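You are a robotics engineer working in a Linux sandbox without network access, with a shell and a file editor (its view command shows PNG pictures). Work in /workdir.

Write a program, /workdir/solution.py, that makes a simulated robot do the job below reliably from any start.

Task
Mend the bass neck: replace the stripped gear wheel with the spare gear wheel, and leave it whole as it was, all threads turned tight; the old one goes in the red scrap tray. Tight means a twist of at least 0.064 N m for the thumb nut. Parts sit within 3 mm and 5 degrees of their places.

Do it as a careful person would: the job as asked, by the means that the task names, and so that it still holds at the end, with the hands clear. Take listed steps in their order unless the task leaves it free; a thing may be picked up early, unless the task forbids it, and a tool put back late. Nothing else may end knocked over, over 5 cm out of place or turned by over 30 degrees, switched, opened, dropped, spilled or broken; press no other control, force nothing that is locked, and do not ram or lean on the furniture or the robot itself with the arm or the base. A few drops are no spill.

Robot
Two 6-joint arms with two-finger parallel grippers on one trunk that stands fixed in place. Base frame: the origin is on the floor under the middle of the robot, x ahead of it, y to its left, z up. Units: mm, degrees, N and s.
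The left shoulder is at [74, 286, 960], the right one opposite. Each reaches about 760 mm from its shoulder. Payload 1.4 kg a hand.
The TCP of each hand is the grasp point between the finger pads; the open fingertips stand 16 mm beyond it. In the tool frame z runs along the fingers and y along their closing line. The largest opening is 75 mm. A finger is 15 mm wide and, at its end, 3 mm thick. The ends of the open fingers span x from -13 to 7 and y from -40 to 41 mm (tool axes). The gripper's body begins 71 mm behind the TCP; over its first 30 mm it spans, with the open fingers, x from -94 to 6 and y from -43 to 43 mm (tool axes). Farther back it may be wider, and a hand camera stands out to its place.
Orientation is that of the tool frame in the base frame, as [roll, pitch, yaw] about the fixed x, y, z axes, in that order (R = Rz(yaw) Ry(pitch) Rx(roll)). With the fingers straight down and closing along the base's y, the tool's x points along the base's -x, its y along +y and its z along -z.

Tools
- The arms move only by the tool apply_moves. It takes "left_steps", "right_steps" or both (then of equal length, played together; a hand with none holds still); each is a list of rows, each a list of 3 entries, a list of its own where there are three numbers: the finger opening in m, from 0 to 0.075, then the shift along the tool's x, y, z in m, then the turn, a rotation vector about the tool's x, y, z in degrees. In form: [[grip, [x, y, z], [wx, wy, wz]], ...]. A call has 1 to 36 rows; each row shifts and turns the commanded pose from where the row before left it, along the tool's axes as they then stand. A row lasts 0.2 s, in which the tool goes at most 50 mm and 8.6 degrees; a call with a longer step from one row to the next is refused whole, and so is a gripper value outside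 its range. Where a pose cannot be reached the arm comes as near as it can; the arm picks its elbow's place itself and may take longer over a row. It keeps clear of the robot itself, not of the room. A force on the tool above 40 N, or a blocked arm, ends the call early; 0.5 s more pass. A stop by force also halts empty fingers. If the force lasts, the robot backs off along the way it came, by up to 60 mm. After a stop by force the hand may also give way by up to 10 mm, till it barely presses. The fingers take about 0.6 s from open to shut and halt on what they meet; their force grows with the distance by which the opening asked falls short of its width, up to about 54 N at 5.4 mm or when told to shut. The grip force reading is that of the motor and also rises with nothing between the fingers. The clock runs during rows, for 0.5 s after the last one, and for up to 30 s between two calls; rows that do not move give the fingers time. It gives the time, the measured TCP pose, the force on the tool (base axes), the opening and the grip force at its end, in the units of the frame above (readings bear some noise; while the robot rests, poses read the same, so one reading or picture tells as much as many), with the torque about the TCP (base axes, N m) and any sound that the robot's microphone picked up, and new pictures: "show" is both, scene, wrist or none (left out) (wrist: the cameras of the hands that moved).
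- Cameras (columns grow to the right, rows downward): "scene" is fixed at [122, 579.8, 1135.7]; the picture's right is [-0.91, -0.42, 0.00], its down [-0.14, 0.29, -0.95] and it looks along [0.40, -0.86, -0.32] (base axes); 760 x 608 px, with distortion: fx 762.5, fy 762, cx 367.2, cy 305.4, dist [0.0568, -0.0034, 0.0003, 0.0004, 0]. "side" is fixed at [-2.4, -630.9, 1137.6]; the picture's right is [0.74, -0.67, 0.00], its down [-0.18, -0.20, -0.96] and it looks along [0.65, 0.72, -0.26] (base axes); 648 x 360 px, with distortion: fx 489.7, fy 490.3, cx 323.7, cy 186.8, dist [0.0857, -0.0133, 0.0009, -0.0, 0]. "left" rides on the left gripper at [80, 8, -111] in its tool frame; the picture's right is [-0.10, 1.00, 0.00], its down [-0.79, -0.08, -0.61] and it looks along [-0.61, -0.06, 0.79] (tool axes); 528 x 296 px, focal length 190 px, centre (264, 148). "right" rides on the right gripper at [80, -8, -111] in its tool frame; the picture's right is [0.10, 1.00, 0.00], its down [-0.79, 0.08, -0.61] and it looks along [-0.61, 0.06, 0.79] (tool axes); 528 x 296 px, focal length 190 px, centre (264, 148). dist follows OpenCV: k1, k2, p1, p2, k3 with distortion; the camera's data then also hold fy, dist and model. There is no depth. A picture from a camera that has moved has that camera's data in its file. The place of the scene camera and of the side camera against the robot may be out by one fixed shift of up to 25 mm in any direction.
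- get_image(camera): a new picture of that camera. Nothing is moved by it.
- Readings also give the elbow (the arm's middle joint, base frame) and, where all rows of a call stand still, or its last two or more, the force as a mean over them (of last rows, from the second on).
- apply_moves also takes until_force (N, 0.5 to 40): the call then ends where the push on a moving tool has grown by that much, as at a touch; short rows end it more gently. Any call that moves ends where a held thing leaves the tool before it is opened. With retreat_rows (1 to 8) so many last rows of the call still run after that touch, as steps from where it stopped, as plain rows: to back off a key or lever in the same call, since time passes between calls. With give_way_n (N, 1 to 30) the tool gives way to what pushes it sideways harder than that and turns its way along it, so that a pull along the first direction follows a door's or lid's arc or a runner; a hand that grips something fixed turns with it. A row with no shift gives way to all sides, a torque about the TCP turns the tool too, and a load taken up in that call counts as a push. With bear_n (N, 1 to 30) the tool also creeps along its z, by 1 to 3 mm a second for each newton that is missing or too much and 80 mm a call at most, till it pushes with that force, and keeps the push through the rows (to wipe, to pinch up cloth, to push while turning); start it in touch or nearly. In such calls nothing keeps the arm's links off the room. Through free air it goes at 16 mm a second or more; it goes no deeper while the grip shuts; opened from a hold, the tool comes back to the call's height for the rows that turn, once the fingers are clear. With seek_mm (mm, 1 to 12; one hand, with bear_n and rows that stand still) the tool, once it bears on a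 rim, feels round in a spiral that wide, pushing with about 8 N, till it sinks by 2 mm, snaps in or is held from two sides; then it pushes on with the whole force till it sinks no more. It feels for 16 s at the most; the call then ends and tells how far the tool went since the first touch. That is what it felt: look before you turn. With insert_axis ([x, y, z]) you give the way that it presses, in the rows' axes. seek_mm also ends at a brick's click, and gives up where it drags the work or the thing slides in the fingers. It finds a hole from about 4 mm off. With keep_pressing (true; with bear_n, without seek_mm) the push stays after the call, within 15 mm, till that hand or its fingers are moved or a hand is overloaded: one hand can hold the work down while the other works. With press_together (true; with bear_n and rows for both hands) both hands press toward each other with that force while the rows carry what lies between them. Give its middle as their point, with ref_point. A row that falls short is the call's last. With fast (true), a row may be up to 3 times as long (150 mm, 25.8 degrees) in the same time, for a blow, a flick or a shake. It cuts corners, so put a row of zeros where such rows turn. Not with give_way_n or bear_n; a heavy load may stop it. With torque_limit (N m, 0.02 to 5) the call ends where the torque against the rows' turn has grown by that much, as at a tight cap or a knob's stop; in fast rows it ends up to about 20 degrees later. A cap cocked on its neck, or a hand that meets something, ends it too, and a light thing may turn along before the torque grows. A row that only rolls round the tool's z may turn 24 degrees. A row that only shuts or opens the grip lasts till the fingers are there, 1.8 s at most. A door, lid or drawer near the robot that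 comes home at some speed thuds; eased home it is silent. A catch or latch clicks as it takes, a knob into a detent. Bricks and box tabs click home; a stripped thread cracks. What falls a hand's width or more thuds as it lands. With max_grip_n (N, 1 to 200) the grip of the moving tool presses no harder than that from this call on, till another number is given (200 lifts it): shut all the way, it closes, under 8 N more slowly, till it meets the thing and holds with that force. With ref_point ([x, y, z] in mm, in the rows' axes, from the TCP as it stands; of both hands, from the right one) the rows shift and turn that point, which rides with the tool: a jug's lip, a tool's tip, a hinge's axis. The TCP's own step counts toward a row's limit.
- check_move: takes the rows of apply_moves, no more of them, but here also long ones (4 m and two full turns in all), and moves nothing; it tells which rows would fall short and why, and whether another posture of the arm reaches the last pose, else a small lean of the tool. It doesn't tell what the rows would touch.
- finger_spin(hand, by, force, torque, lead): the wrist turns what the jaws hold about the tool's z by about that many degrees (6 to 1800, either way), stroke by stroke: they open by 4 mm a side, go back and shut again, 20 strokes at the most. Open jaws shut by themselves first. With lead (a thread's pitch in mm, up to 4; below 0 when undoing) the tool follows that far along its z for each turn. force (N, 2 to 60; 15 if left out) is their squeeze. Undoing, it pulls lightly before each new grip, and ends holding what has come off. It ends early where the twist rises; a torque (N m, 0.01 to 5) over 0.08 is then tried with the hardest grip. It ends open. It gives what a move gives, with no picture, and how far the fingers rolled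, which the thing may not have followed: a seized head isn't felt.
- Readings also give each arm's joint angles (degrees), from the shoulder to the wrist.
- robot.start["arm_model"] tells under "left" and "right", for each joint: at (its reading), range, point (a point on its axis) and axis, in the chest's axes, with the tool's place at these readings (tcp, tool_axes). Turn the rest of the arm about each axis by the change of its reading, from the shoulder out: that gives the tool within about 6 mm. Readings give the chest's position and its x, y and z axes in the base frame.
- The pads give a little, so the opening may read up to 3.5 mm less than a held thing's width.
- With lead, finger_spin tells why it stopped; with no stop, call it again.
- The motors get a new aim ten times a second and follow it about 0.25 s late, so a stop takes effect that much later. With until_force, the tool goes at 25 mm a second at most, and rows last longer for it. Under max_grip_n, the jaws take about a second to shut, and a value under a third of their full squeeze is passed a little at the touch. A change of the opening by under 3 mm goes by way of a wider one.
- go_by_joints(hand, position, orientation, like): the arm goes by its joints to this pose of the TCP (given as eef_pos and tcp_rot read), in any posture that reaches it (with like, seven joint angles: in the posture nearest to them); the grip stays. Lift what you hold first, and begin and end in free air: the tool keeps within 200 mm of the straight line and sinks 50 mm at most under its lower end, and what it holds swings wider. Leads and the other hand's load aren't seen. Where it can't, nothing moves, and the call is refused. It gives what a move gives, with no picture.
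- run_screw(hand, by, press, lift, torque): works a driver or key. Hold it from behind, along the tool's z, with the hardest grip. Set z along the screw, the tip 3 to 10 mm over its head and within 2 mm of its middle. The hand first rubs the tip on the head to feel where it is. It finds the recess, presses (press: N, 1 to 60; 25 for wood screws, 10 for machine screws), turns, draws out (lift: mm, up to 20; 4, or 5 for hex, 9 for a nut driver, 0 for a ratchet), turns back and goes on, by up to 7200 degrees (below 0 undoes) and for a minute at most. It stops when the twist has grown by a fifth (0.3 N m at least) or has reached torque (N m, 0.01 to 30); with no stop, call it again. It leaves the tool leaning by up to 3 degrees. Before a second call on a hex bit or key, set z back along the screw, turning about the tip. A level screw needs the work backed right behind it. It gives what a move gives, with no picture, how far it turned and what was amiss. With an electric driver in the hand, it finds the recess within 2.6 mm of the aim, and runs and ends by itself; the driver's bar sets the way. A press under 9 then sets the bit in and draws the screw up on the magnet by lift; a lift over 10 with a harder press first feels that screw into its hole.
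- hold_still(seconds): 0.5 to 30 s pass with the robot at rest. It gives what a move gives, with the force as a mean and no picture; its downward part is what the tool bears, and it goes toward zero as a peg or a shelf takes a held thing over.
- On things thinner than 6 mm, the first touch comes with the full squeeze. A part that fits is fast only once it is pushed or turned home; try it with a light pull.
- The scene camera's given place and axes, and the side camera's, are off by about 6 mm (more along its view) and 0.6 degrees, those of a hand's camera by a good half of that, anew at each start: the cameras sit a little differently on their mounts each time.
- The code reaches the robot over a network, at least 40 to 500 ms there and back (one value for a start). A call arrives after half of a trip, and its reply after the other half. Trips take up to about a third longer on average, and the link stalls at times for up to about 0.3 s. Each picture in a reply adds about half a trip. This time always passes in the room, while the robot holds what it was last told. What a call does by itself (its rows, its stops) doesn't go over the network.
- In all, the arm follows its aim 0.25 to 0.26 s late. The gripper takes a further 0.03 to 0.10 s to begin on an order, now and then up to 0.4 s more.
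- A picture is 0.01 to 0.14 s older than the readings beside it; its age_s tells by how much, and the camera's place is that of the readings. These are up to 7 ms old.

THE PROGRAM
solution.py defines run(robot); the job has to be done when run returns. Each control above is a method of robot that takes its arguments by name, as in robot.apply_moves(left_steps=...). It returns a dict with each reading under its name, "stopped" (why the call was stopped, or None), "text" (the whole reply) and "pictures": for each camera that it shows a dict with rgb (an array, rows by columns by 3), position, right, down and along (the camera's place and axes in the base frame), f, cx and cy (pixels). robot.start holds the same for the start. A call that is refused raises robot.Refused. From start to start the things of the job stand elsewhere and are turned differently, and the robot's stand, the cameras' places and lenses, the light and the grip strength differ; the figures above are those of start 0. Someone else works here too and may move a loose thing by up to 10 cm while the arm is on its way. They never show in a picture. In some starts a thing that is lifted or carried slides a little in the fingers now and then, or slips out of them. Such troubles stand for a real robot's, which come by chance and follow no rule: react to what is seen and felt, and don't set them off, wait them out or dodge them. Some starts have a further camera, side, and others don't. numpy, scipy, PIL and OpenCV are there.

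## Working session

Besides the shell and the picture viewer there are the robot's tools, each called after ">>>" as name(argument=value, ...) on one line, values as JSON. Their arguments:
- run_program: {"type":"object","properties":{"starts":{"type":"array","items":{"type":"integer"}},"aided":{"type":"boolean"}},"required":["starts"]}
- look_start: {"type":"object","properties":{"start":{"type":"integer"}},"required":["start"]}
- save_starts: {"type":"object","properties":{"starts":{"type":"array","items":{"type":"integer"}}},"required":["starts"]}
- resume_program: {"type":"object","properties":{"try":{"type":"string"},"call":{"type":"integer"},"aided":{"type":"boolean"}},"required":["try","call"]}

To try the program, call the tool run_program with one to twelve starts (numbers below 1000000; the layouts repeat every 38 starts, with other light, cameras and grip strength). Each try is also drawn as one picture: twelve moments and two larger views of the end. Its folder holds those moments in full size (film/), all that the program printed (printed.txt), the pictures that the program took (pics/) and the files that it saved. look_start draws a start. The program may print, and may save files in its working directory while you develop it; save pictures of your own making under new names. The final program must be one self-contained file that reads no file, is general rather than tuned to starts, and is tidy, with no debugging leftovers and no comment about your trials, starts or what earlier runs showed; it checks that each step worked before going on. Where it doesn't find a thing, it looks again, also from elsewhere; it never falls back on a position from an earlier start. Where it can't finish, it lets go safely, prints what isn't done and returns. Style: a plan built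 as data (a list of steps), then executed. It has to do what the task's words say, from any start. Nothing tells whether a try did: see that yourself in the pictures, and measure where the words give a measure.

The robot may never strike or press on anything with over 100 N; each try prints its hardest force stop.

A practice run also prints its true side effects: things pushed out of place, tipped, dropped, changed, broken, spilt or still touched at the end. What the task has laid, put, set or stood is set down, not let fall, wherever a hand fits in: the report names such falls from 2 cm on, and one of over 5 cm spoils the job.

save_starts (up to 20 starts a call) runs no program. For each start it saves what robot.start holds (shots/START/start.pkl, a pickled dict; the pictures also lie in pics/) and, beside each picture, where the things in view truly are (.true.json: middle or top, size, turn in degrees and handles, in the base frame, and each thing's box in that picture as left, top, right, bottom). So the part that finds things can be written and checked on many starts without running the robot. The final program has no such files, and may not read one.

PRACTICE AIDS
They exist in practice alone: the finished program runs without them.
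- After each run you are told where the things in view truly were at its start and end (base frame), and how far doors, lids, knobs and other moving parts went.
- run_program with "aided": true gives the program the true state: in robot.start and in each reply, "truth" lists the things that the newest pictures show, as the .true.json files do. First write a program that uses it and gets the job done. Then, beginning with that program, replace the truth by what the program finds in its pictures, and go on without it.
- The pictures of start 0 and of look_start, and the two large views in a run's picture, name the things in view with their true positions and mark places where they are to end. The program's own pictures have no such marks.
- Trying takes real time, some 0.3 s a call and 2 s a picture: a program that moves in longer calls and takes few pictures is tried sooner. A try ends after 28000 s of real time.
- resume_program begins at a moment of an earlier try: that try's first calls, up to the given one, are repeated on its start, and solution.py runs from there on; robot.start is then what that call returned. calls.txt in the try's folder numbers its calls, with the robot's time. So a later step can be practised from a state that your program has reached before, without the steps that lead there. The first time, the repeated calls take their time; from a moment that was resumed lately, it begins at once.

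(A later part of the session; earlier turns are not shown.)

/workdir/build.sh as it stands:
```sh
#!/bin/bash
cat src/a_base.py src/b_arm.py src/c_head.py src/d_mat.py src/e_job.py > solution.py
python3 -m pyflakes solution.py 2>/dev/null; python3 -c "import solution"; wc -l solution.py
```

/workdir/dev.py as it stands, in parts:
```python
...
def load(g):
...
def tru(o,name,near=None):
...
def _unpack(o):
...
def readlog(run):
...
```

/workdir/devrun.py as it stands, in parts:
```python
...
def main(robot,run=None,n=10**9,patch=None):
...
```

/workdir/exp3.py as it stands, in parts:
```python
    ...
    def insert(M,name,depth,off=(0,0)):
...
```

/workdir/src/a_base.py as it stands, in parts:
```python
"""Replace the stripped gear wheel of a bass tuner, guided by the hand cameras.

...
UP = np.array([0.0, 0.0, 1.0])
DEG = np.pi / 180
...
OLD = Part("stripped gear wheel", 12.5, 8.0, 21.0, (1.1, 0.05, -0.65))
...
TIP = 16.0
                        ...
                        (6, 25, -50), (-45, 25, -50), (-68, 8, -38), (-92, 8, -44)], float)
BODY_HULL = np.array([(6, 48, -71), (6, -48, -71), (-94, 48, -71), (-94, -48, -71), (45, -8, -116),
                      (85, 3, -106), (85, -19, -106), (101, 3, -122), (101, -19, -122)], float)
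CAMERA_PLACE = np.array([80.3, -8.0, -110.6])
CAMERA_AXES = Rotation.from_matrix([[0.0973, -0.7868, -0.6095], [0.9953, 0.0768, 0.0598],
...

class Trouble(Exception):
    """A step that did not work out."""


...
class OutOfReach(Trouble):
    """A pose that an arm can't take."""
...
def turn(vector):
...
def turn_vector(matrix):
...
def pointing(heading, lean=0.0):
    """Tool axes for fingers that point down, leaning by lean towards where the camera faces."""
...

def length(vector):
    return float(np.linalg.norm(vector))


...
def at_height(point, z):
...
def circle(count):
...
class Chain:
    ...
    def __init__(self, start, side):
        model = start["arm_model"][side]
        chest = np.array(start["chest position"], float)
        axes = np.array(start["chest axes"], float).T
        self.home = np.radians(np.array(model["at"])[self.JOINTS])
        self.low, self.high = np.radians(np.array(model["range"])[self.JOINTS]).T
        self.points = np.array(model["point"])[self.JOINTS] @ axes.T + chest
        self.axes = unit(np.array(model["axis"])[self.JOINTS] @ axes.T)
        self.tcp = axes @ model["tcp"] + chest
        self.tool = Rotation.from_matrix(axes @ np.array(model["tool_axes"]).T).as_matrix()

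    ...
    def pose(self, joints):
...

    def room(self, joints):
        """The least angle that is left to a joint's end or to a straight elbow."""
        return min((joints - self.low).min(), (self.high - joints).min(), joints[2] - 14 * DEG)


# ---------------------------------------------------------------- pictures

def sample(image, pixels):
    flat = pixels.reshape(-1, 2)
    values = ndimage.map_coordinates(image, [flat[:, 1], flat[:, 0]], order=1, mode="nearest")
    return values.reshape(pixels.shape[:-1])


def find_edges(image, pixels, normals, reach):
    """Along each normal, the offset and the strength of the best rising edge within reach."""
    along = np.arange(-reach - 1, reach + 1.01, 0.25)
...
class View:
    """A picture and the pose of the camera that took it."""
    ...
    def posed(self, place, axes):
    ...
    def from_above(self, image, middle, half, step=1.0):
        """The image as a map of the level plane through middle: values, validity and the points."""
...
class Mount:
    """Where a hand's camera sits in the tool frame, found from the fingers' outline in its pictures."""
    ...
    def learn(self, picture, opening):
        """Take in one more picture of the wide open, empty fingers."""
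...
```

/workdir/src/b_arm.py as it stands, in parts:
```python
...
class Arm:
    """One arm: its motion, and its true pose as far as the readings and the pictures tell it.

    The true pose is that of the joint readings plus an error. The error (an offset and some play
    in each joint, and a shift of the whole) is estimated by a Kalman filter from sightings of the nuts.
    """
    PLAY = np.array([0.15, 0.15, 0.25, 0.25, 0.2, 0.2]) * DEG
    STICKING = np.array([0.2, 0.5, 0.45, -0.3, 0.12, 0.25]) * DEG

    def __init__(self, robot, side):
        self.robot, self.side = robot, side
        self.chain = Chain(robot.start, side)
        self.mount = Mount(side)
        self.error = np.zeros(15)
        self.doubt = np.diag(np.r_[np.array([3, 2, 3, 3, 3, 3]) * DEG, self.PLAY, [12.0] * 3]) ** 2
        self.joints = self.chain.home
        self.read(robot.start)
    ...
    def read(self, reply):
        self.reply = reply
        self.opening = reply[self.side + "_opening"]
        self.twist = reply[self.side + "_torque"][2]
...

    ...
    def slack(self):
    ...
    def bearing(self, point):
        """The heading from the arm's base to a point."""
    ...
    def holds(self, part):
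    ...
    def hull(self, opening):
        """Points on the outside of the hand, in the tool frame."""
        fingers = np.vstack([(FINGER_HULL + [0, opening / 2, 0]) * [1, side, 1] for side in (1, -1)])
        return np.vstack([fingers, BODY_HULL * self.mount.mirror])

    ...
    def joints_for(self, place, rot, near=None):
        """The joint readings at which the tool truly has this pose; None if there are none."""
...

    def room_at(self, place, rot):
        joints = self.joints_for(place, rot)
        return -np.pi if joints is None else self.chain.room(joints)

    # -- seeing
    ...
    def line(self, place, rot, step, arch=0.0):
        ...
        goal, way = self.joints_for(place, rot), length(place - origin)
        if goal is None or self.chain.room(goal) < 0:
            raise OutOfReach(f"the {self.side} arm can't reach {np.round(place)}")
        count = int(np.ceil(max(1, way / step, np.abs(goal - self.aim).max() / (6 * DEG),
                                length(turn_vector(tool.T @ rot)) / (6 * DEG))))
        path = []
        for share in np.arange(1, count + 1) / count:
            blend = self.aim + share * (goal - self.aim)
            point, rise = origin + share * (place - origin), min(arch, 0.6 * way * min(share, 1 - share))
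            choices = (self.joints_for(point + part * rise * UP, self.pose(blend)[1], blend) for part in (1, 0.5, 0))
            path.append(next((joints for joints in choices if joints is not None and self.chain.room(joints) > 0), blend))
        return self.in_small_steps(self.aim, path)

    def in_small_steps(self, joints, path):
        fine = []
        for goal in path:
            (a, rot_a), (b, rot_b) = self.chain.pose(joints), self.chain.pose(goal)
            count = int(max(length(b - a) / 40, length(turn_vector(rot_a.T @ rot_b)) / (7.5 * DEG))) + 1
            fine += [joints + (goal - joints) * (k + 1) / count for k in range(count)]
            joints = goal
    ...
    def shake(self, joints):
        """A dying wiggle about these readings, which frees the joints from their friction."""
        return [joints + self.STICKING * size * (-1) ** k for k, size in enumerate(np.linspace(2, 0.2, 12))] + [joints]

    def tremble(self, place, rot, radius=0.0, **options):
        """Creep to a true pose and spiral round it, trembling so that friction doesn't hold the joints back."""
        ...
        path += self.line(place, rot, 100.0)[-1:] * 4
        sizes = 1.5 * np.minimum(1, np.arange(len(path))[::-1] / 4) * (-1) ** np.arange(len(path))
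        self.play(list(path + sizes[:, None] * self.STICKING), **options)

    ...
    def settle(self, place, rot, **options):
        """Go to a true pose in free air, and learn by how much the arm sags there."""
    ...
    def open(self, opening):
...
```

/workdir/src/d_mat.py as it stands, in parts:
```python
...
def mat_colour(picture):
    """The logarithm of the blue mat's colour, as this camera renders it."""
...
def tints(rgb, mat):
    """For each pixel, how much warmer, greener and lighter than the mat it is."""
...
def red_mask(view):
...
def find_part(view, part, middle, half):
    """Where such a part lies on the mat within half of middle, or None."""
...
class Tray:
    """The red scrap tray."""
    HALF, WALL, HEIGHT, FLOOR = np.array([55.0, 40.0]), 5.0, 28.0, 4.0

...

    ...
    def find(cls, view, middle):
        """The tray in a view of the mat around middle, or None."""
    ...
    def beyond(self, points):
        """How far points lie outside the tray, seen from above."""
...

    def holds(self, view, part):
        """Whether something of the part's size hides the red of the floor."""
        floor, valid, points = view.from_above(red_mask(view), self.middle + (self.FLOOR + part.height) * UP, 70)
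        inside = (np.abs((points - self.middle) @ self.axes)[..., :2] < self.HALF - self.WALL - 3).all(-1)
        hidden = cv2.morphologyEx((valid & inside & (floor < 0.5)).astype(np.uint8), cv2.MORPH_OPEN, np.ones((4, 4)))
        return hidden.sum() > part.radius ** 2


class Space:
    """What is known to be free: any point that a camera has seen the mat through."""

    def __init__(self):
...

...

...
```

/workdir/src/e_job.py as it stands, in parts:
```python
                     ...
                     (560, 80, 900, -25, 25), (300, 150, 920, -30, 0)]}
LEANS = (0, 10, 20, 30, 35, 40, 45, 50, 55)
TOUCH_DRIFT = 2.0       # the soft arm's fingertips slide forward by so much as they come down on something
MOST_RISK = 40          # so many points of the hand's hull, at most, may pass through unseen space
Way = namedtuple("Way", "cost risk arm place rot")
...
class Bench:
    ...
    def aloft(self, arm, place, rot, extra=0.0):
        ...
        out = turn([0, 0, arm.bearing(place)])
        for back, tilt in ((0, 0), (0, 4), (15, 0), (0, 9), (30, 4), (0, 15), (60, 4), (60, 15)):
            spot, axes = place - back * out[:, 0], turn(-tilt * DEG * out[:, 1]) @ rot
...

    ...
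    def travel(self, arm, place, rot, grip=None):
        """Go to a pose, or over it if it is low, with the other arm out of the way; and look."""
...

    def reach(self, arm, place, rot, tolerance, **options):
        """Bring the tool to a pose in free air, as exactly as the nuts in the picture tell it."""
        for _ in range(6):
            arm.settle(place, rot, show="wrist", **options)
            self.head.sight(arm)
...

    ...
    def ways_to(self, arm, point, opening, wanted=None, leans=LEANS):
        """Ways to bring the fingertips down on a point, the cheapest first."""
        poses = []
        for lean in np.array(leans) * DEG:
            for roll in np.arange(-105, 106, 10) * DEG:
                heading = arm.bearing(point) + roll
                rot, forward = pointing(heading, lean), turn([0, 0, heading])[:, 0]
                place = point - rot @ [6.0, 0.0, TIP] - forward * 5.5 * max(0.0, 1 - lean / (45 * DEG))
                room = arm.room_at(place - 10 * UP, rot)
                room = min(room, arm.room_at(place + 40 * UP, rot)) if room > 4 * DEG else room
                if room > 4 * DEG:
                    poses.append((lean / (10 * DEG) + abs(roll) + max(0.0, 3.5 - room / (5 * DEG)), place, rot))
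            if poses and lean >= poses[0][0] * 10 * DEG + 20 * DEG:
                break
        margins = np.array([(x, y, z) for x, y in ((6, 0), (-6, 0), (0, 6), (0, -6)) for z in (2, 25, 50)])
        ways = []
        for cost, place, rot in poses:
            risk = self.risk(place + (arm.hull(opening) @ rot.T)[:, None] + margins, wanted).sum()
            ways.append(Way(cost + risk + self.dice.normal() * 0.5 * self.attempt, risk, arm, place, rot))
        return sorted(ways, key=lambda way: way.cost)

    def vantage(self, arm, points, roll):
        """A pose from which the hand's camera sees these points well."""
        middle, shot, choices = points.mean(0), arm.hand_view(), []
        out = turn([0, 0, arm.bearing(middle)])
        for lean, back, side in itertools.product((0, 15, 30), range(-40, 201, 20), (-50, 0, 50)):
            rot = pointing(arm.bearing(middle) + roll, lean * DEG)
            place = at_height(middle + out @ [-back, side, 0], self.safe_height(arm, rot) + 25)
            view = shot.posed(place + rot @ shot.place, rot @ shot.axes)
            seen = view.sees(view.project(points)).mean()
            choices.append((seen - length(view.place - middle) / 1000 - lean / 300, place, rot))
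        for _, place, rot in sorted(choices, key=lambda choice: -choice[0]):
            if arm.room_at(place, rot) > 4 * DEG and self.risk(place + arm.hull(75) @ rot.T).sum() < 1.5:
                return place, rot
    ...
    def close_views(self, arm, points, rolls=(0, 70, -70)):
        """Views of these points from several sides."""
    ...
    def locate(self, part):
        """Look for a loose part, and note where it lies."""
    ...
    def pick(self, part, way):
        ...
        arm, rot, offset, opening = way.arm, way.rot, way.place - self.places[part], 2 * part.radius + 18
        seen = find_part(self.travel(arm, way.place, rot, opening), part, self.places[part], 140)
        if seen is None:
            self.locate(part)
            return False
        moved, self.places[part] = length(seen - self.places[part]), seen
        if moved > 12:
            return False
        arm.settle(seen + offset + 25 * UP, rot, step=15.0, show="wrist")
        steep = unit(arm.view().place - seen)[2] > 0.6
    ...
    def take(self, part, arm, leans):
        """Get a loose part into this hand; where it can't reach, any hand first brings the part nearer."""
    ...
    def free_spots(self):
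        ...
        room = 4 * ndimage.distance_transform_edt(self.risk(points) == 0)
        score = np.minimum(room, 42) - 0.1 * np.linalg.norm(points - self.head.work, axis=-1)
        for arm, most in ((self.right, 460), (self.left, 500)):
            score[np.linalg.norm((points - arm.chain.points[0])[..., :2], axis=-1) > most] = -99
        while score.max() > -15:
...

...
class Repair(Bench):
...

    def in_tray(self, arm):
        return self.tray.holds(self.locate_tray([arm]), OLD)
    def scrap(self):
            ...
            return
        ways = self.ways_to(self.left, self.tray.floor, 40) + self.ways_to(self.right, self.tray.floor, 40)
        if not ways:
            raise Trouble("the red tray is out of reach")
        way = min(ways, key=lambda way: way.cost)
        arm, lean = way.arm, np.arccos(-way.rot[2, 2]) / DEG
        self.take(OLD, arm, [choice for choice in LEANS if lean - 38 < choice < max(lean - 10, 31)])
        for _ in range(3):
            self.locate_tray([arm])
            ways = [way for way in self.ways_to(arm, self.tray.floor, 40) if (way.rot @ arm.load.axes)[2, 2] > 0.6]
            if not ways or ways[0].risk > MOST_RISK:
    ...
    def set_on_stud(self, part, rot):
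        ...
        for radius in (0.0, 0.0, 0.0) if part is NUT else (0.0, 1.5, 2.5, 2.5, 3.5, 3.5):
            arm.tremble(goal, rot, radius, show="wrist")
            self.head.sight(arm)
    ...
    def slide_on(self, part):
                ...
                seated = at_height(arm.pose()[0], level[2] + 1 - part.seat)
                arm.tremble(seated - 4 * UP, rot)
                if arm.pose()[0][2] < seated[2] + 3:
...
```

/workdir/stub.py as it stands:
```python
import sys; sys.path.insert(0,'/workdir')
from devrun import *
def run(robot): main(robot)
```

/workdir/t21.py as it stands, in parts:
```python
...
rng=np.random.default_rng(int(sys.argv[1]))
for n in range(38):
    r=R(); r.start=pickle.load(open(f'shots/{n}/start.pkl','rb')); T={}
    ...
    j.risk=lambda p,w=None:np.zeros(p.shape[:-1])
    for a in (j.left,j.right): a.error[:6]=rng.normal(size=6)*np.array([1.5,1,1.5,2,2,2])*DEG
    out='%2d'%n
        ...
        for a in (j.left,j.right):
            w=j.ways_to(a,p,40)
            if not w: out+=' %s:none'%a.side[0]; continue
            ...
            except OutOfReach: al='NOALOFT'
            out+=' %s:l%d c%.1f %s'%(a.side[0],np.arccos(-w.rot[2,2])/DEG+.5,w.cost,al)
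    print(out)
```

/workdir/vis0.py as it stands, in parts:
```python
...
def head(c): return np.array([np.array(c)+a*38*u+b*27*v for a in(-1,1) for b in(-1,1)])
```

View /workdir/tmp/m.png

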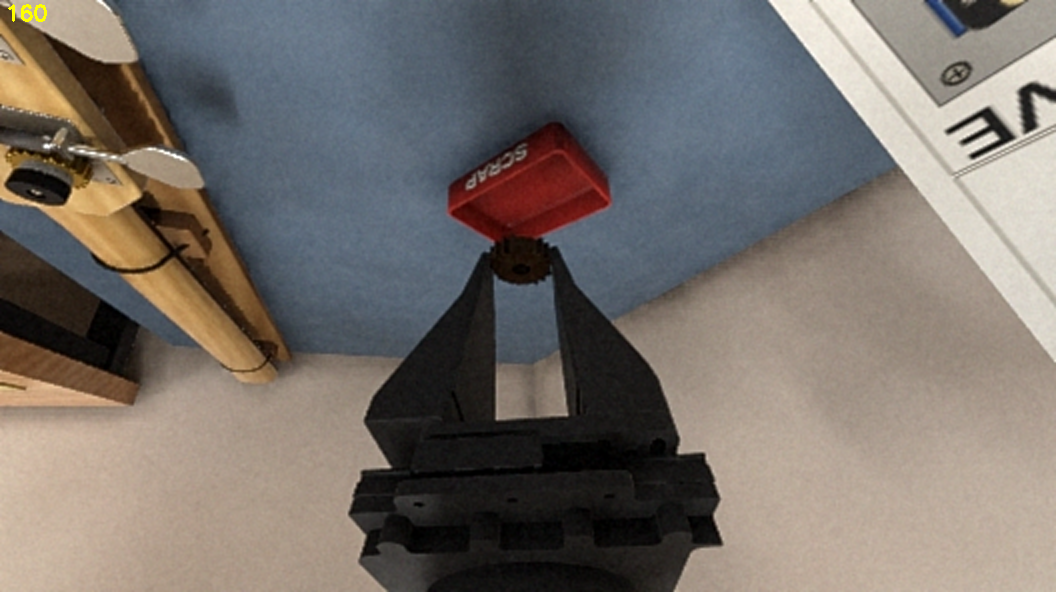

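```bash
cd /workdir && cat > t27.py <<'E'
import sys; from devrun import *
j=main(None,sys.argv[1],int(sys.argv[2])-1,patch=lambda G,r,j:G.update(print=lambda *a:None))
globals().update({k:v for k,v in G.items() if k[0]!='_'}); from builtins import print
a=j.left; p=j.tray.floor; print(p,a.chain.points,a.chain.tcp,np.degrees(a.chain.low),np.degrees(a.chain.high),np.degrees(a.slack),a.error[12:])
for lean in (35,40,45,50,55,60,65,70):
  for dz in (-10,0,15,40):
    rot=pointing(a.bearing(p),lean*DEG); place=p-rot@[6,0,TIP]+dz*UP
    q=a.joints_for(place,rot); print(lean,dz,None if q is None else np.degrees(q))
E
python3 t27.py 023_start83 160
```

```text
end of log 160
[724.85 51.42 739.16] [[59.90 299.90 918.90]
 [76.60 288.90 959.80]
 [152.20 239.40 1207.90]
 [363.00 101.20 1217.80]
 [395.70 79.80 1143.60]
 [362.60 101.80 1108.50]] [318.40 102.80 977.60] [-148.00 -88.00 2.00 -88.00 2.00 -118.00] [173.00 118.00 175.00 88.00 178.00 118.00] [4.12 0.35 -0.78 -2.53 1.98 0.65] [8.53 23.06 -5.06]
35 -10 None
35 0 None
35 15 None
35 40 None
40 -10 None
40 0 None
40 15 None
40 40 None
45 -10 None
45 0 None
45 15 None
45 40 None
50 -10 None
50 0 None
50 15 None
50 40 None
55 -10 [18.76 85.57 31.50 10.91 89.98 0.72]
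55 0 [18.76 84.00 32.43 11.55 89.98 0.72]
55 15 [18.76 81.91 33.25 12.82 89.98 0.72]
55 40 [18.76 79.10 33.25 15.63 89.98 0.72]
60 -10 [18.81 80.36 46.34 -3.72 90.14 0.57]
60 0 [18.81 78.83 47.13 -2.98 90.14 0.57]
60 15 [18.81 76.67 48.00 -1.69 90.14 0.57]
60 40 [18.81 73.46 48.64 0.88 90.14 0.57]
65 -10 [18.85 78.51 54.81 -15.34 90.28 0.40]
65 0 [18.85 76.91 55.69 -14.62 90.28 0.40]
65 15 [18.85 74.63 56.74 -13.39 90.28 0.40]
65 40 [18.85 71.13 57.83 -10.98 90.28 0.40]
70 -10 [18.90 78.30 60.36 -25.68 90.41 0.22]
70 0 [18.90 76.61 61.38 -25.02 90.41 0.22]
70 15 [18.90 74.19 62.67 -23.88 90.41 0.22]
70 40 [18.90 70.42 64.19 -21.64 90.41 0.22]
```

```bash
cd /workdir && python3 - <<'E'
import re
def sub(f,a,b,n=1):
    s=open(f).read(); assert s.count(a)==n,(f,a,s.count(a)); open(f,'w').write(s.replace(a,b))
A,B,D,J='src/a_base.py','src/b_arm.py','src/d_mat.py','src/e_job.py'
sub(A,'''
    def room(self, joints):
        """The least angle that is left to a joint's end or to a straight elbow."""
        return min((joints - self.low).min(), (self.high - joints).min(), joints[2] - 14 * DEG)
''','')
sub(A,'''BODY_HULL = np.array([(6, 48, -71), (6, -48, -71), (-94, 48, -71), (-94, -48, -71), (45, -8, -116),
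                      (85, 3, -106), (85, -19, -106), (101, 3, -122), (101, -19, -122)], float)
''','''BODY_HULL = np.array([(6, 48, -71), (6, -48, -71), (-94, 48, -71), (-94, -48, -71), (45, -8, -116)], float)
CAMERA_HULL = np.array([(85, 3, -106), (85, -19, -106), (101, 3, -122), (101, -19, -122)], float)
''')
sub(A,'''

class Trouble(Exception):''','''
# The robot keeps its hands ahead of its trunk, over this half width; the cameras may come a little nearer.
TRUNK_FRONT, TRUNK_HALF_WIDTH, CAMERA_LEEWAY = 181.0, 230.0, 15.0


class Trouble(Exception):''')
sub(B,'''    STICKING = np.array([0.2, 0.5, 0.45, -0.3, 0.12, 0.25]) * DEG
''','''    SHAKE = np.array([0.2, 0.5, -0.45, 0.3, 0.12, 0.25]) * DEG          # hardly moves the tool up or down
    TREMBLE = np.array([0.2, 0.5, 0.45, -0.3, 0.12, 0.25]) * DEG        # taps the tool up and down
    PACE = np.array([7.5, 4.5, 4.5, 4.5, 7.5, 7.5]) * DEG               # the most that the joints turn in a row
''')
sub(B,"return np.vstack([fingers, BODY_HULL * self.mount.mirror])","return np.vstack([fingers, BODY_HULL, CAMERA_HULL]) * self.mount.mirror")
sub(B,'''    def room_at(self, place, rot):
        joints = self.joints_for(place, rot)
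        return -np.pi if joints is None else self.chain.room(joints)
''','''    def room(self, joints):
        """The least angle that is left to a joint's end, a straight elbow or (at a degree a mm) the trunk."""
        if joints is None:
            return -np.pi
        place, rot = self.chain.pose(joints)
        hand = place + self.hull(44) @ rot.T
        hand[-len(CAMERA_HULL):, 0] += CAMERA_LEEWAY
        trunk = np.maximum(hand[:, 0] - TRUNK_FRONT, np.abs(hand[:, 1]) - TRUNK_HALF_WIDTH).min()
        # A hand that pitches down more than it reads has an elbow that is straighter than it reads.
        straight = 2 * np.arccos(min(0.985, 0.9865 - 0.393 * self.slack[1:4].sum()))
        return min((joints - self.chain.low).min(), (self.chain.high - joints).min(), joints[2] - straight, trunk * DEG)

    def room_at(self, place, rot):
        return self.room(self.joints_for(place, rot))
''')
sub(B,'''        if goal is None or self.chain.room(goal) < 0:
            raise OutOfReach(f"the {self.side} arm can't reach {np.round(place)}")
        count = int(np.ceil(max(1, way / step, np.abs(goal - self.aim).max() / (6 * DEG),
                                length(turn_vector(tool.T @ rot)) / (6 * DEG))))
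        path = []
        for share in np.arange(1, count + 1) / count:
            blend = self.aim + share * (goal - self.aim)
            point, rise = origin + share * (place - origin), min(arch, 0.6 * way * min(share, 1 - share))
            choices = (self.joints_for(point + part * rise * UP, self.pose(blend)[1], blend) for part in (1, 0.5, 0))
            path.append(next((joints for joints in choices if joints is not None and self.chain.room(joints) > 0), blend))
        return self.in_small_steps(self.aim, path)

    def in_small_steps(self, joints, path):
        fine = []
        for goal in path:
            (a, rot_a), (b, rot_b) = self.chain.pose(joints), self.chain.pose(goal)
            count = int(max(length(b - a) / 40, length(turn_vector(rot_a.T @ rot_b)) / (7.5 * DEG))) + 1
''','''        if self.room(goal) < 0:
            raise OutOfReach(f"the {self.side} arm can't reach {np.round(place)}")
        count = int(np.ceil(max(1, way / step, (np.abs(goal - self.aim) / (0.8 * self.PACE)).max(),
                                length(turn_vector(tool.T @ rot)) / (6 * DEG))))
        path = []
        for share in np.arange(1, count + 1) / count:
            blend, point = self.aim + share * (goal - self.aim), origin + share * (place - origin)
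            joints = self.joints_for(point, self.pose(blend)[1], blend)
            joints = joints if self.room(joints) > min(0.0, self.room(blend)) else blend
            rise = min(arch, 0.6 * way * min(share, 1 - share)) / max(350.0, length((point - self.chain.points[1])[:2]))
            rise = np.clip(self.chain.high[3] - joints[3] - DEG, 0, rise)
            path.append(joints + rise * np.array([0, -1, 0, 1, 0, 0]))
        return self.in_small_steps(self.aim, path)

    def in_small_steps(self, joints, path):
        fine = []
        for goal in path:
            (a, rot_a), (b, rot_b) = self.chain.pose(joints), self.chain.pose(goal)
            count = 1 + int(max(length(b - a) / 40, length(turn_vector(rot_a.T @ rot_b)) / (7.5 * DEG),
                                (np.abs(goal - joints) / self.PACE).max()))
''')
sub(B,"joints + self.STICKING * size","joints + self.SHAKE * size")
sub(B,"def tremble(self, place, rot, radius=0.0, **options):","def tremble(self, place, rot, radius=0.0, size=1.0, **options):")
sub(B,"sizes = 1.5 * np.minimum","sizes = size * np.minimum")
sub(B,"sizes[:, None] * self.STICKING","sizes[:, None] * self.TREMBLE")
# job
sub(J,"LEANS = (0, 10, 20, 30, 35, 40, 45, 50, 55)\n","LEANS = (0, 10, -15, 20, -25, 30, -30, 35, 40, 45, 50, 55)      # degrees, for picking and laying\nTRAY_LEANS = LEANS + (60, 65)\n")
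sub(J,"((0, 0), (0, 4), (15, 0), (0, 9), (30, 4), (0, 15), (60, 4), (60, 15))","((0, 0), (0, 4), (15, 0), (-15, 0), (0, 9), (30, 4), (0, 15), (60, 4), (60, 15))")
sub(J,'''        poses = []
        for lean in np.array(leans) * DEG:
            for roll in np.arange(-105, 106, 10) * DEG:
                heading = arm.bearing(point) + roll
                rot, forward = pointing(heading, lean), turn([0, 0, heading])[:, 0]
                place = point - rot @ [6.0, 0.0, TIP] - forward * 5.5 * max(0.0, 1 - lean / (45 * DEG))
                room = arm.room_at(place - 10 * UP, rot)
                room = min(room, arm.room_at(place + 40 * UP, rot)) if room > 4 * DEG else room
                if room > 4 * DEG:
                    poses.append((lean / (10 * DEG) + abs(roll) + max(0.0, 3.5 - room / (5 * DEG)), place, rot))
            if poses and lean >= poses[0][0] * 10 * DEG + 20 * DEG:
                break
        margins = np.array([(x, y, z) for x, y in ((6, 0), (-6, 0), (0, 6), (0, -6)) for z in (2, 25, 50)])
        ways = []
        for cost, place, rot in poses:
            risk = self.risk(place + (arm.hull(opening) @ rot.T)[:, None] + margins, wanted).sum()
            ways.append(Way(cost + risk + self.dice.normal() * 0.5 * self.attempt, risk, arm, place, rot))
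        return sorted(ways, key=lambda way: way.cost)
''','''        margins = np.array([(x, y, z) for x, y in ((6, 0), (-6, 0), (0, 6), (0, -6)) for z in (2, 25, 50)])
        ways = []
        for lean in leans:
            awkward = abs(lean) / 10 + 2 * (lean < 0) + max(0, lean - (35 if wanted else 55)) / 4
            if ways and awkward > min(way.cost for way in ways) + 3:
                continue
            for roll in np.arange(-105, 106, 10) * DEG:
                rot = pointing(arm.bearing(point) + roll, lean * DEG)
                hand = arm.hull(opening) @ rot.T
                pad = rot @ [np.interp(lean, (-15, 0, 45), (-5.0, 0.5, 6.0)), 0.0, TIP]
                place = point - at_height(pad, hand[:, 2].min())
                room = arm.room_at(place - 10 * UP, rot)
                room = min(room, arm.room_at(place + 40 * UP, rot)) if room > 4 * DEG else room
                if room > 4 * DEG:
                    risk = self.risk(place + hand[:, None] + margins, wanted).sum()
                    cost = awkward + abs(roll) + max(0.0, 3.5 - room / (5 * DEG)) + risk
                    ways.append(Way(cost + self.dice.normal() * 0.5 * self.attempt, risk, arm, place, rot))
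        return sorted(ways, key=lambda way: way.cost)
''')
sub(J,'''        seen = find_part(self.travel(arm, way.place, rot, opening), part, self.places[part], 140)
        if seen is None:
            self.locate(part)
            return False
        moved, self.places[part] = length(seen - self.places[part]), seen
        if moved > 12:
            return False
        arm.settle(''','''        flat = lean_of(rot) > 42 * DEG      # the camera then looks past the part
        view = next(self.close_views(arm, self.places[part] + 30 * circle(12)), None) if flat else None
        seen = find_part(view or self.travel(arm, way.place, rot, opening), part, self.places[part], 140)
        if seen is None:
            self.locate(part)
            return False
        moved, self.places[part] = length(seen - self.places[part]), seen
        if moved > (25 if flat else 12):
            return False
        if view:
            self.travel(arm, seen + offset, rot, opening)
        arm.settle(''')
sub(A,'''def length(vector):''','''def lean_of(axes):
    return np.arcsin(-axes[2, 0])


def length(vector):''')
sub(J,"score = np.minimum(room, 42) - 0.1 * np.linalg.norm(points - self.head.work, axis=-1)\n",
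"score = np.minimum(room, 42) - 0.1 * np.linalg.norm(points - self.head.work, axis=-1)\n        score -= 0.25 * np.maximum(0, TRUNK_FRONT + 130 - points[..., 0])\n")
sub(J,"ways = self.ways_to(self.left, self.tray.floor, 40) + self.ways_to(self.right, self.tray.floor, 40)\n",
"ways = self.ways_to_tray(self.left) + self.ways_to_tray(self.right)\n")
sub(J,"arm, lean = way.arm, np.arccos(-way.rot[2, 2]) / DEG\n        self.take(OLD, arm, [choice for choice in LEANS if lean - 38 < choice < max(lean - 10, 31)])",
"arm, lean = way.arm, lean_of(way.rot) / DEG\n        self.take(OLD, arm, [choice for choice in LEANS if lean - 36 < choice < max(lean - 10, 31)])")
sub(J,"for way in self.ways_to(arm, self.tray.floor, 40) if (way.rot","for way in self.ways_to_tray(arm) if (way.rot")
sub(J,'''    def in_tray(self, arm):''','''    def ways_to_tray(self, arm):
        return self.ways_to(arm, self.tray.floor, 40, leans=TRAY_LEANS)

    def in_tray(self, arm):''')
sub(J,"arm.tremble(goal, rot, radius, show=\"wrist\")","arm.tremble(goal, rot, radius, size=1.5, show=\"wrist\")")
sub(J,"arm.tremble(seated - 4 * UP, rot)","arm.tremble(seated - 4 * UP, rot, size=1.5)")
E
python3 - <<'E'
import sys; sys.path.insert(0,'/workdir')
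from dev import *
G={}; load(G)
for l in (-25,0,30,55): print(l, np.degrees(G['lean_of'](G['pointing'](1.0,l*G['DEG']))), G['pointing'](0,l*G['DEG'])[:,2])
E
```

```text
-25 -25.0 [-0.42 0.00 -0.91]
0 -0.0 [0.00 0.00 -1.00]
30 29.999999999999996 [0.50 0.00 -0.87]
55 55.0 [0.82 0.00 -0.57]
```

```bash
cd /workdir && python3 - <<'E'
def sub(f,a,b,n=1):
    s=open(f).read(); assert s.count(a)==n,(f,a,s.count(a)); open(f,'w').write(s.replace(a,b))
A,B,D,J='src/a_base.py','src/b_arm.py','src/d_mat.py','src/e_job.py'
sub(J,'''    def reach(self, arm, place, rot, tolerance, **options):''','''    def reach(self, arm, place, rot, tolerance):''')
sub(J,'''arm.settle(place, rot, show="wrist", **options)''','''arm.settle(place, rot, step=7.0, show="wrist")''')
sub(D,'''        """Whether something of the part's size hides the red of the floor."""
        floor, valid, points = view.from_above(red_mask(view), self.middle + (self.FLOOR + part.height) * UP, 70)
        inside = (np.abs((points - self.middle) @ self.axes)[..., :2] < self.HALF - self.WALL - 3).all(-1)
        hidden = cv2.morphologyEx((valid & inside & (floor < 0.5)).astype(np.uint8), cv2.MORPH_OPEN, np.ones((4, 4)))
        return hidden.sum() > part.radius ** 2
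''','''        """Whether a brown patch of the part's size lies amid the tray's red."""
        level = self.floor + part.height * UP
        red, valid, points = view.from_above(red_mask(view), level, 90)
        red = (red > 0.5) & valid & (self.beyond(points) < 20)
        if not red.any():
            return False
        hull = cv2.convexHull(np.argwhere(red)[:, ::-1].astype(np.int32))
        inside = cv2.erode(cv2.fillConvexPoly(np.zeros(red.shape, np.uint8), hull, 1), np.ones((7, 7)))
        warm, _, light = np.moveaxis(view.from_above(view.tint, level, 90)[0], -1, 0)
        brown = inside * (valid & ~red & (warm > 0.6) & (light < 0))
        return cv2.morphologyEx(brown, cv2.MORPH_OPEN, np.ones((6, 6))).sum() > part.radius ** 2
''')
E
cat > t28.py <<'E'
# Tray.holds on every wrist picture that shows the tray (camera pose as reported), against the truth
from dev import *
import sys; G={}; load(G); globals().update({k:v for k,v in G.items() if k[0]!='_'})
src=open('src/d_mat.py').read()
import textwrap
i=src.index('    def holds(self, view, part)'); k=src.index('class Space')
exec(textwrap.dedent(src[i:k]).replace('return cv2.morphologyEx(brown, cv2.MORPH_OPEN, np.ones((6, 6))).sum() > part.radius ** 2','return cv2.morphologyEx(brown, cv2.MORPH_OPEN, np.ones((6, 6))).sum()'),G)
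for run in sys.argv[1:]:
    L=readlog(run); st=dict(L[0][2]); from dev import _unpack; st=_unpack(st)
    mats={s:mat_colour(st['pictures'][s]) for s in('left','right')}; M={s:Mount(s) for s in mats}
    for s in M: M[s].learn(st['pictures'][s],st[s+'_opening'])
    pos=[];neg=[]
    for n,e in enumerate(L):
        o=e[2]
        for s in mats:
            if s not in o.get('pictures',{}) or not tru(o,'stripped gear wheel') and not [t for t in o.get('truth',[]) if t['name']=='red scrap tray']: continue
            T=[t for t in o['truth'] if t['name']=='red scrap tray']
            if not T or s+'_opening' not in o: continue
            c=np.array(T[0]['top']); p=o['pictures'][s]
            if length(np.array(p['position'])-c)>290: continue
            p=_unpack(o)['pictures'][s]; v=M[s].view(p,o[s+'_opening']); v.tint=tints(v.rgb,mats[s]); w=View(p); v=v.posed(w.place,w.axes)
            tr=Tray.find(v,at_height(c,740))
            if not tr: continue
            g=tru(o,'stripped gear wheel'); inn=bool(g) and length(np.array(g[0][0])-at_height(c,748))<30
            (pos if inn else neg).append('%d:%d'%(n,G['holds'](tr,v,OLD)))
    print(run,'IN',' '.join(pos),'| OUT',' '.join(neg))
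E
ls runs | grep -E '^02[23]' | xargs -P 6 -n 2 python3 t28.py
```

```text
022_start42 IN 154:454 | OUT 147:0 148:0
022_start43 IN  | OUT 
022_start44 IN 147:397 | OUT 140:0 141:0
022_start45 IN  | OUT 
022_start38 IN 152:469 | OUT 145:0 146:390
022_start40 IN 154:379 | OUT 147:0
022_start57 IN 155:377 | OUT 148:0
022_start71 IN 158:513 | OUT 151:0 152:0
023_start107 IN  | OUT 149:1108 150:0
023_start108 IN 148:392 150:374 173:406 174:404 175:402 | OUT 142:0
023_start101 IN 157:449 | OUT 26:0 33:0 40:0 130:0 133:0 150:0 151:0
023_start104 IN 172:458 | OUT 144:0 150:0 156:0 165:0 166:0
023_start81 IN  | OUT 146:0
023_start83 IN  | OUT 
023_start109 IN 149:502 | OUT 142:0 143:0
023_start78 IN  | OUT 159:0 182:0 215:0
023_start85 IN  | OUT 149:0
023_start89 IN  | OUT 150:0
023_start95 IN  | OUT 156:0 193:0
023_start97 IN  | OUT 153:0 158:0
```

```bash
cd /workdir && nproc && sed -i "s/w=j.ways_to(a,p,40)/w=j.ways_to(a,p,40,leans=TRAY_LEANS) if key=='top' else j.ways_to(a,p,43,SPARE)/; s/np.arccos(-w.rot\[2,2\])\/DEG+.5/round(lean_of(w.rot)\/DEG)/; s/for n in range(38):/for n in range(int(sys.argv[2]),38,4):/; s/size=6)\*np.array(\[1.5,1,1.5,2,2,2\])/size=6)*np.array([1.5,1,2,3,2,2])/" t21.py && time (for k in 0 1 2 3; do OMP_NUM_THREADS=1 python3 t21.py $((k+5)) $k > tmp/r$k.txt & done; wait); sort -n tmp/r?.txt
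```

```text
2
 0 | [530 123] l:l10 c1.1 0/0 r:l45 c4.6 0/0 | [309  65] l:l0 c0.1 0/0 r:l0 c0.1 0/0
 1 | [539  63] l:l20 c2.1 0/0 r:l35 c3.6 0/0 | [360  51] l:l0 c0.1 0/0 r:l0 c0.3 0/0
 2 | [636  93] l:l35 c3.6 0/0 r:l55 c5.6 0/0 | [293  79] l:l0 c0.1 0/0 r:l0 c0.1 0/0
 3 | [620 135] l:l30 c3.1 0/0 r:l65 c9.8 0/0 | [240  22] l:l-25 c5.4 0/0 r:l0 c0.3 0/0
 4 | [549 122] l:l10 c1.9 0/4 r:l40 c4.1 0/0 | [284  18] l:l0 c0.1 0/0 r:l0 c0.1 0/0
 5 | [682  24] l:l50 c5.5 0/0 r:l55 c5.6 0/0 | [311  -3] l:l0 c0.1 0/0 r:l0 c0.1 0/0
 6 | [576 109] l:l20 c2.1 0/0 r:l45 c4.6 0/0 | [313   2] l:l0 c0.1 0/0 r:l0 c0.1 0/0
 7 | [714  70] l:l55 c5.6 0/0 r:none | [316 -33] l:l0 c0.1 0/0 r:l0 c0.1 0/0
 8 | [615  76] l:l30 c3.1 0/0 r:l45 c4.8 0/4 | [312   2] l:l0 c0.1 0/0 r:l0 c0.1 0/0
 9 | [611  58] l:l30 c3.1 0/0 r:l45 c4.6 0/0 | [314  33] l:l0 c0.1 0/0 r:l0 c0.1 0/0
10 | [616  32] l:l35 c3.6 0/0 r:l40 c4.1 0/0 | [305  22] l:l0 c0.1 0/0 r:l0 c0.1 0/0
11 | [687  67] l:l45 c4.6 0/4 r:l65 c9.1 0/0 | [454 107] l:l0 c0.1 0/0 r:l30 c3.1 0/0
12 | [629  21] l:l40 c4.1 0/0 r:l45 c4.6 0/0 | [297  99] l:l0 c0.1 0/0 r:l0 c0.1 0/0
13 | [694   7] l:l55 c5.6 0/0 r:l60 c8.5 0/0 | [267  66] l:l0 c0.1 0/0 r:l0 c0.1 0/0
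14 | [656  78] l:l40 c4.1 0/0 r:l55 c6.4 0/0 | [298  37] l:l0 c0.1 0/0 r:l0 c0.1 0/0
15 | [665  47] l:l45 c4.6 0/0 r:l55 c5.6 0/0 | [306  33] l:l0 c0.1 0/0 r:l0 c0.1 0/0
16 | [575 100] l:l20 c2.1 0/0 r:l45 c4.8 0/0 | [274  62] l:l0 c0.1 0/0 r:l0 c0.1 0/0
17 | [602 133] l:l30 c3.1 0/0 r:l55 c5.6 0/0 | [560  -2] l:l30 c3.1 0/0 r:l30 c3.1 0/0
18 | [608 130] l:l30 c3.1 0/0 r:l55 c5.8 0/0 | [289  82] l:l0 c0.1 0/0 r:l0 c0.1 0/0
19 | [670  79] l:l40 c4.1 0/4 r:l65 c11.6 0/0 | [631 -46] l:l45 c7.1 0/0 r:l40 c6.7 0/0
20 | [665  52] l:l45 c4.6 0/0 r:l55 c5.6 0/0 | [270 -21] l:l0 c0.1 0/0 r:l0 c0.1 0/0
21 | [666  45] l:l50 c5.1 0/0 r:l55 c5.6 0/0 | [502  56] l:l0 c1.8 0/0 r:l30 c3.1 0/0
22 | [610 137] l:l30 c3.1 0/0 r:l55 c5.6 0/0 | [327  50] l:l0 c0.1 0/0 r:l0 c0.1 0/0
23 | [646 132] l:l35 c3.6 0/0 r:l65 c9.2 0/0 | [315   5] l:l0 c0.1 0/0 r:l0 c0.1 0/0
24 | [602 117] l:l30 c3.1 0/0 r:l50 c5.1 0/0 | [298  34] l:l0 c0.1 0/0 r:l0 c0.1 0/0
25 | [540  88] l:l0 c1.8 0/4 r:l35 c3.6 0/0 | [222  32] l:l-25 c5.0 0/0 r:l-25 c7.2 0/0
26 | [644  88] l:l40 c4.1 0/0 r:l55 c5.6 0/0 | [288  10] l:l0 c0.1 0/0 r:l0 c0.1 0/0
27 | [595 114] l:l30 c3.1 0/0 r:l55 c5.6 0/0 | [274  51] l:l0 c0.1 0/0 r:l0 c0.1 0/0
28 | [632   6] l:l40 c4.1 0/0 r:l40 c4.1 0/4 | [294 -46] l:l0 c0.1 0/0 r:l0 c0.1 0/0
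29 | [540  92] l:l20 c2.1 0/0 r:l35 c3.7 0/0 | [304  30] l:l0 c0.1 0/0 r:l0 c0.1 0/0
30 | [618  87] l:l30 c3.1 0/0 r:l50 c5.4 0/0 | [252 121] l:l0 c0.3 0/0 r:l0 c0.1 0/0
31 | [614 106] l:l30 c3.1 0/0 r:l50 c5.1 0/0 | [332 -65] l:l0 c0.1 0/0 r:l0 c0.1 0/0
32 | [627  44] l:l35 c3.6 0/0 r:l50 c5.1 0/0 | [539  93] l:l10 c1.8 0/4 r:l40 c5.3 0/0
33 | [610 139] l:l30 c3.1 0/0 r:l55 c5.6 0/0 | [ 429 -220] l:l40 c5.3 0/0 r:l0 c0.1 0/0
34 | [597  35] l:l30 c3.1 0/0 r:l40 c4.1 0/0 | [297   2] l:l0 c0.1 0/0 r:l0 c0.1 0/0
35 | [602 110] l:l30 c3.1 0/0 r:l50 c5.1 0/0 | [277  78] l:l0 c0.1 0/0 r:l0 c0.1 0/0
36 | [577  57] l:l30 c3.1 0/0 r:l40 c4.1 0/0 | [280 -22] l:l0 c0.1 0/0 r:l0 c0.1 0/0
37 | [569  81] l:l20 c2.1 0/0 r:l40 c4.1 0/0 | [344  46] l:l0 c0.1 0/0 r:l0 c0.1 0/0
real	2m47.999s
user	5m23.448s
sys	0m0.482s
```

```bash
cd /workdir && ./build.sh && cp stub.py solution.py && cp -r src old/src_v4
```

```text
1551 solution.py
```

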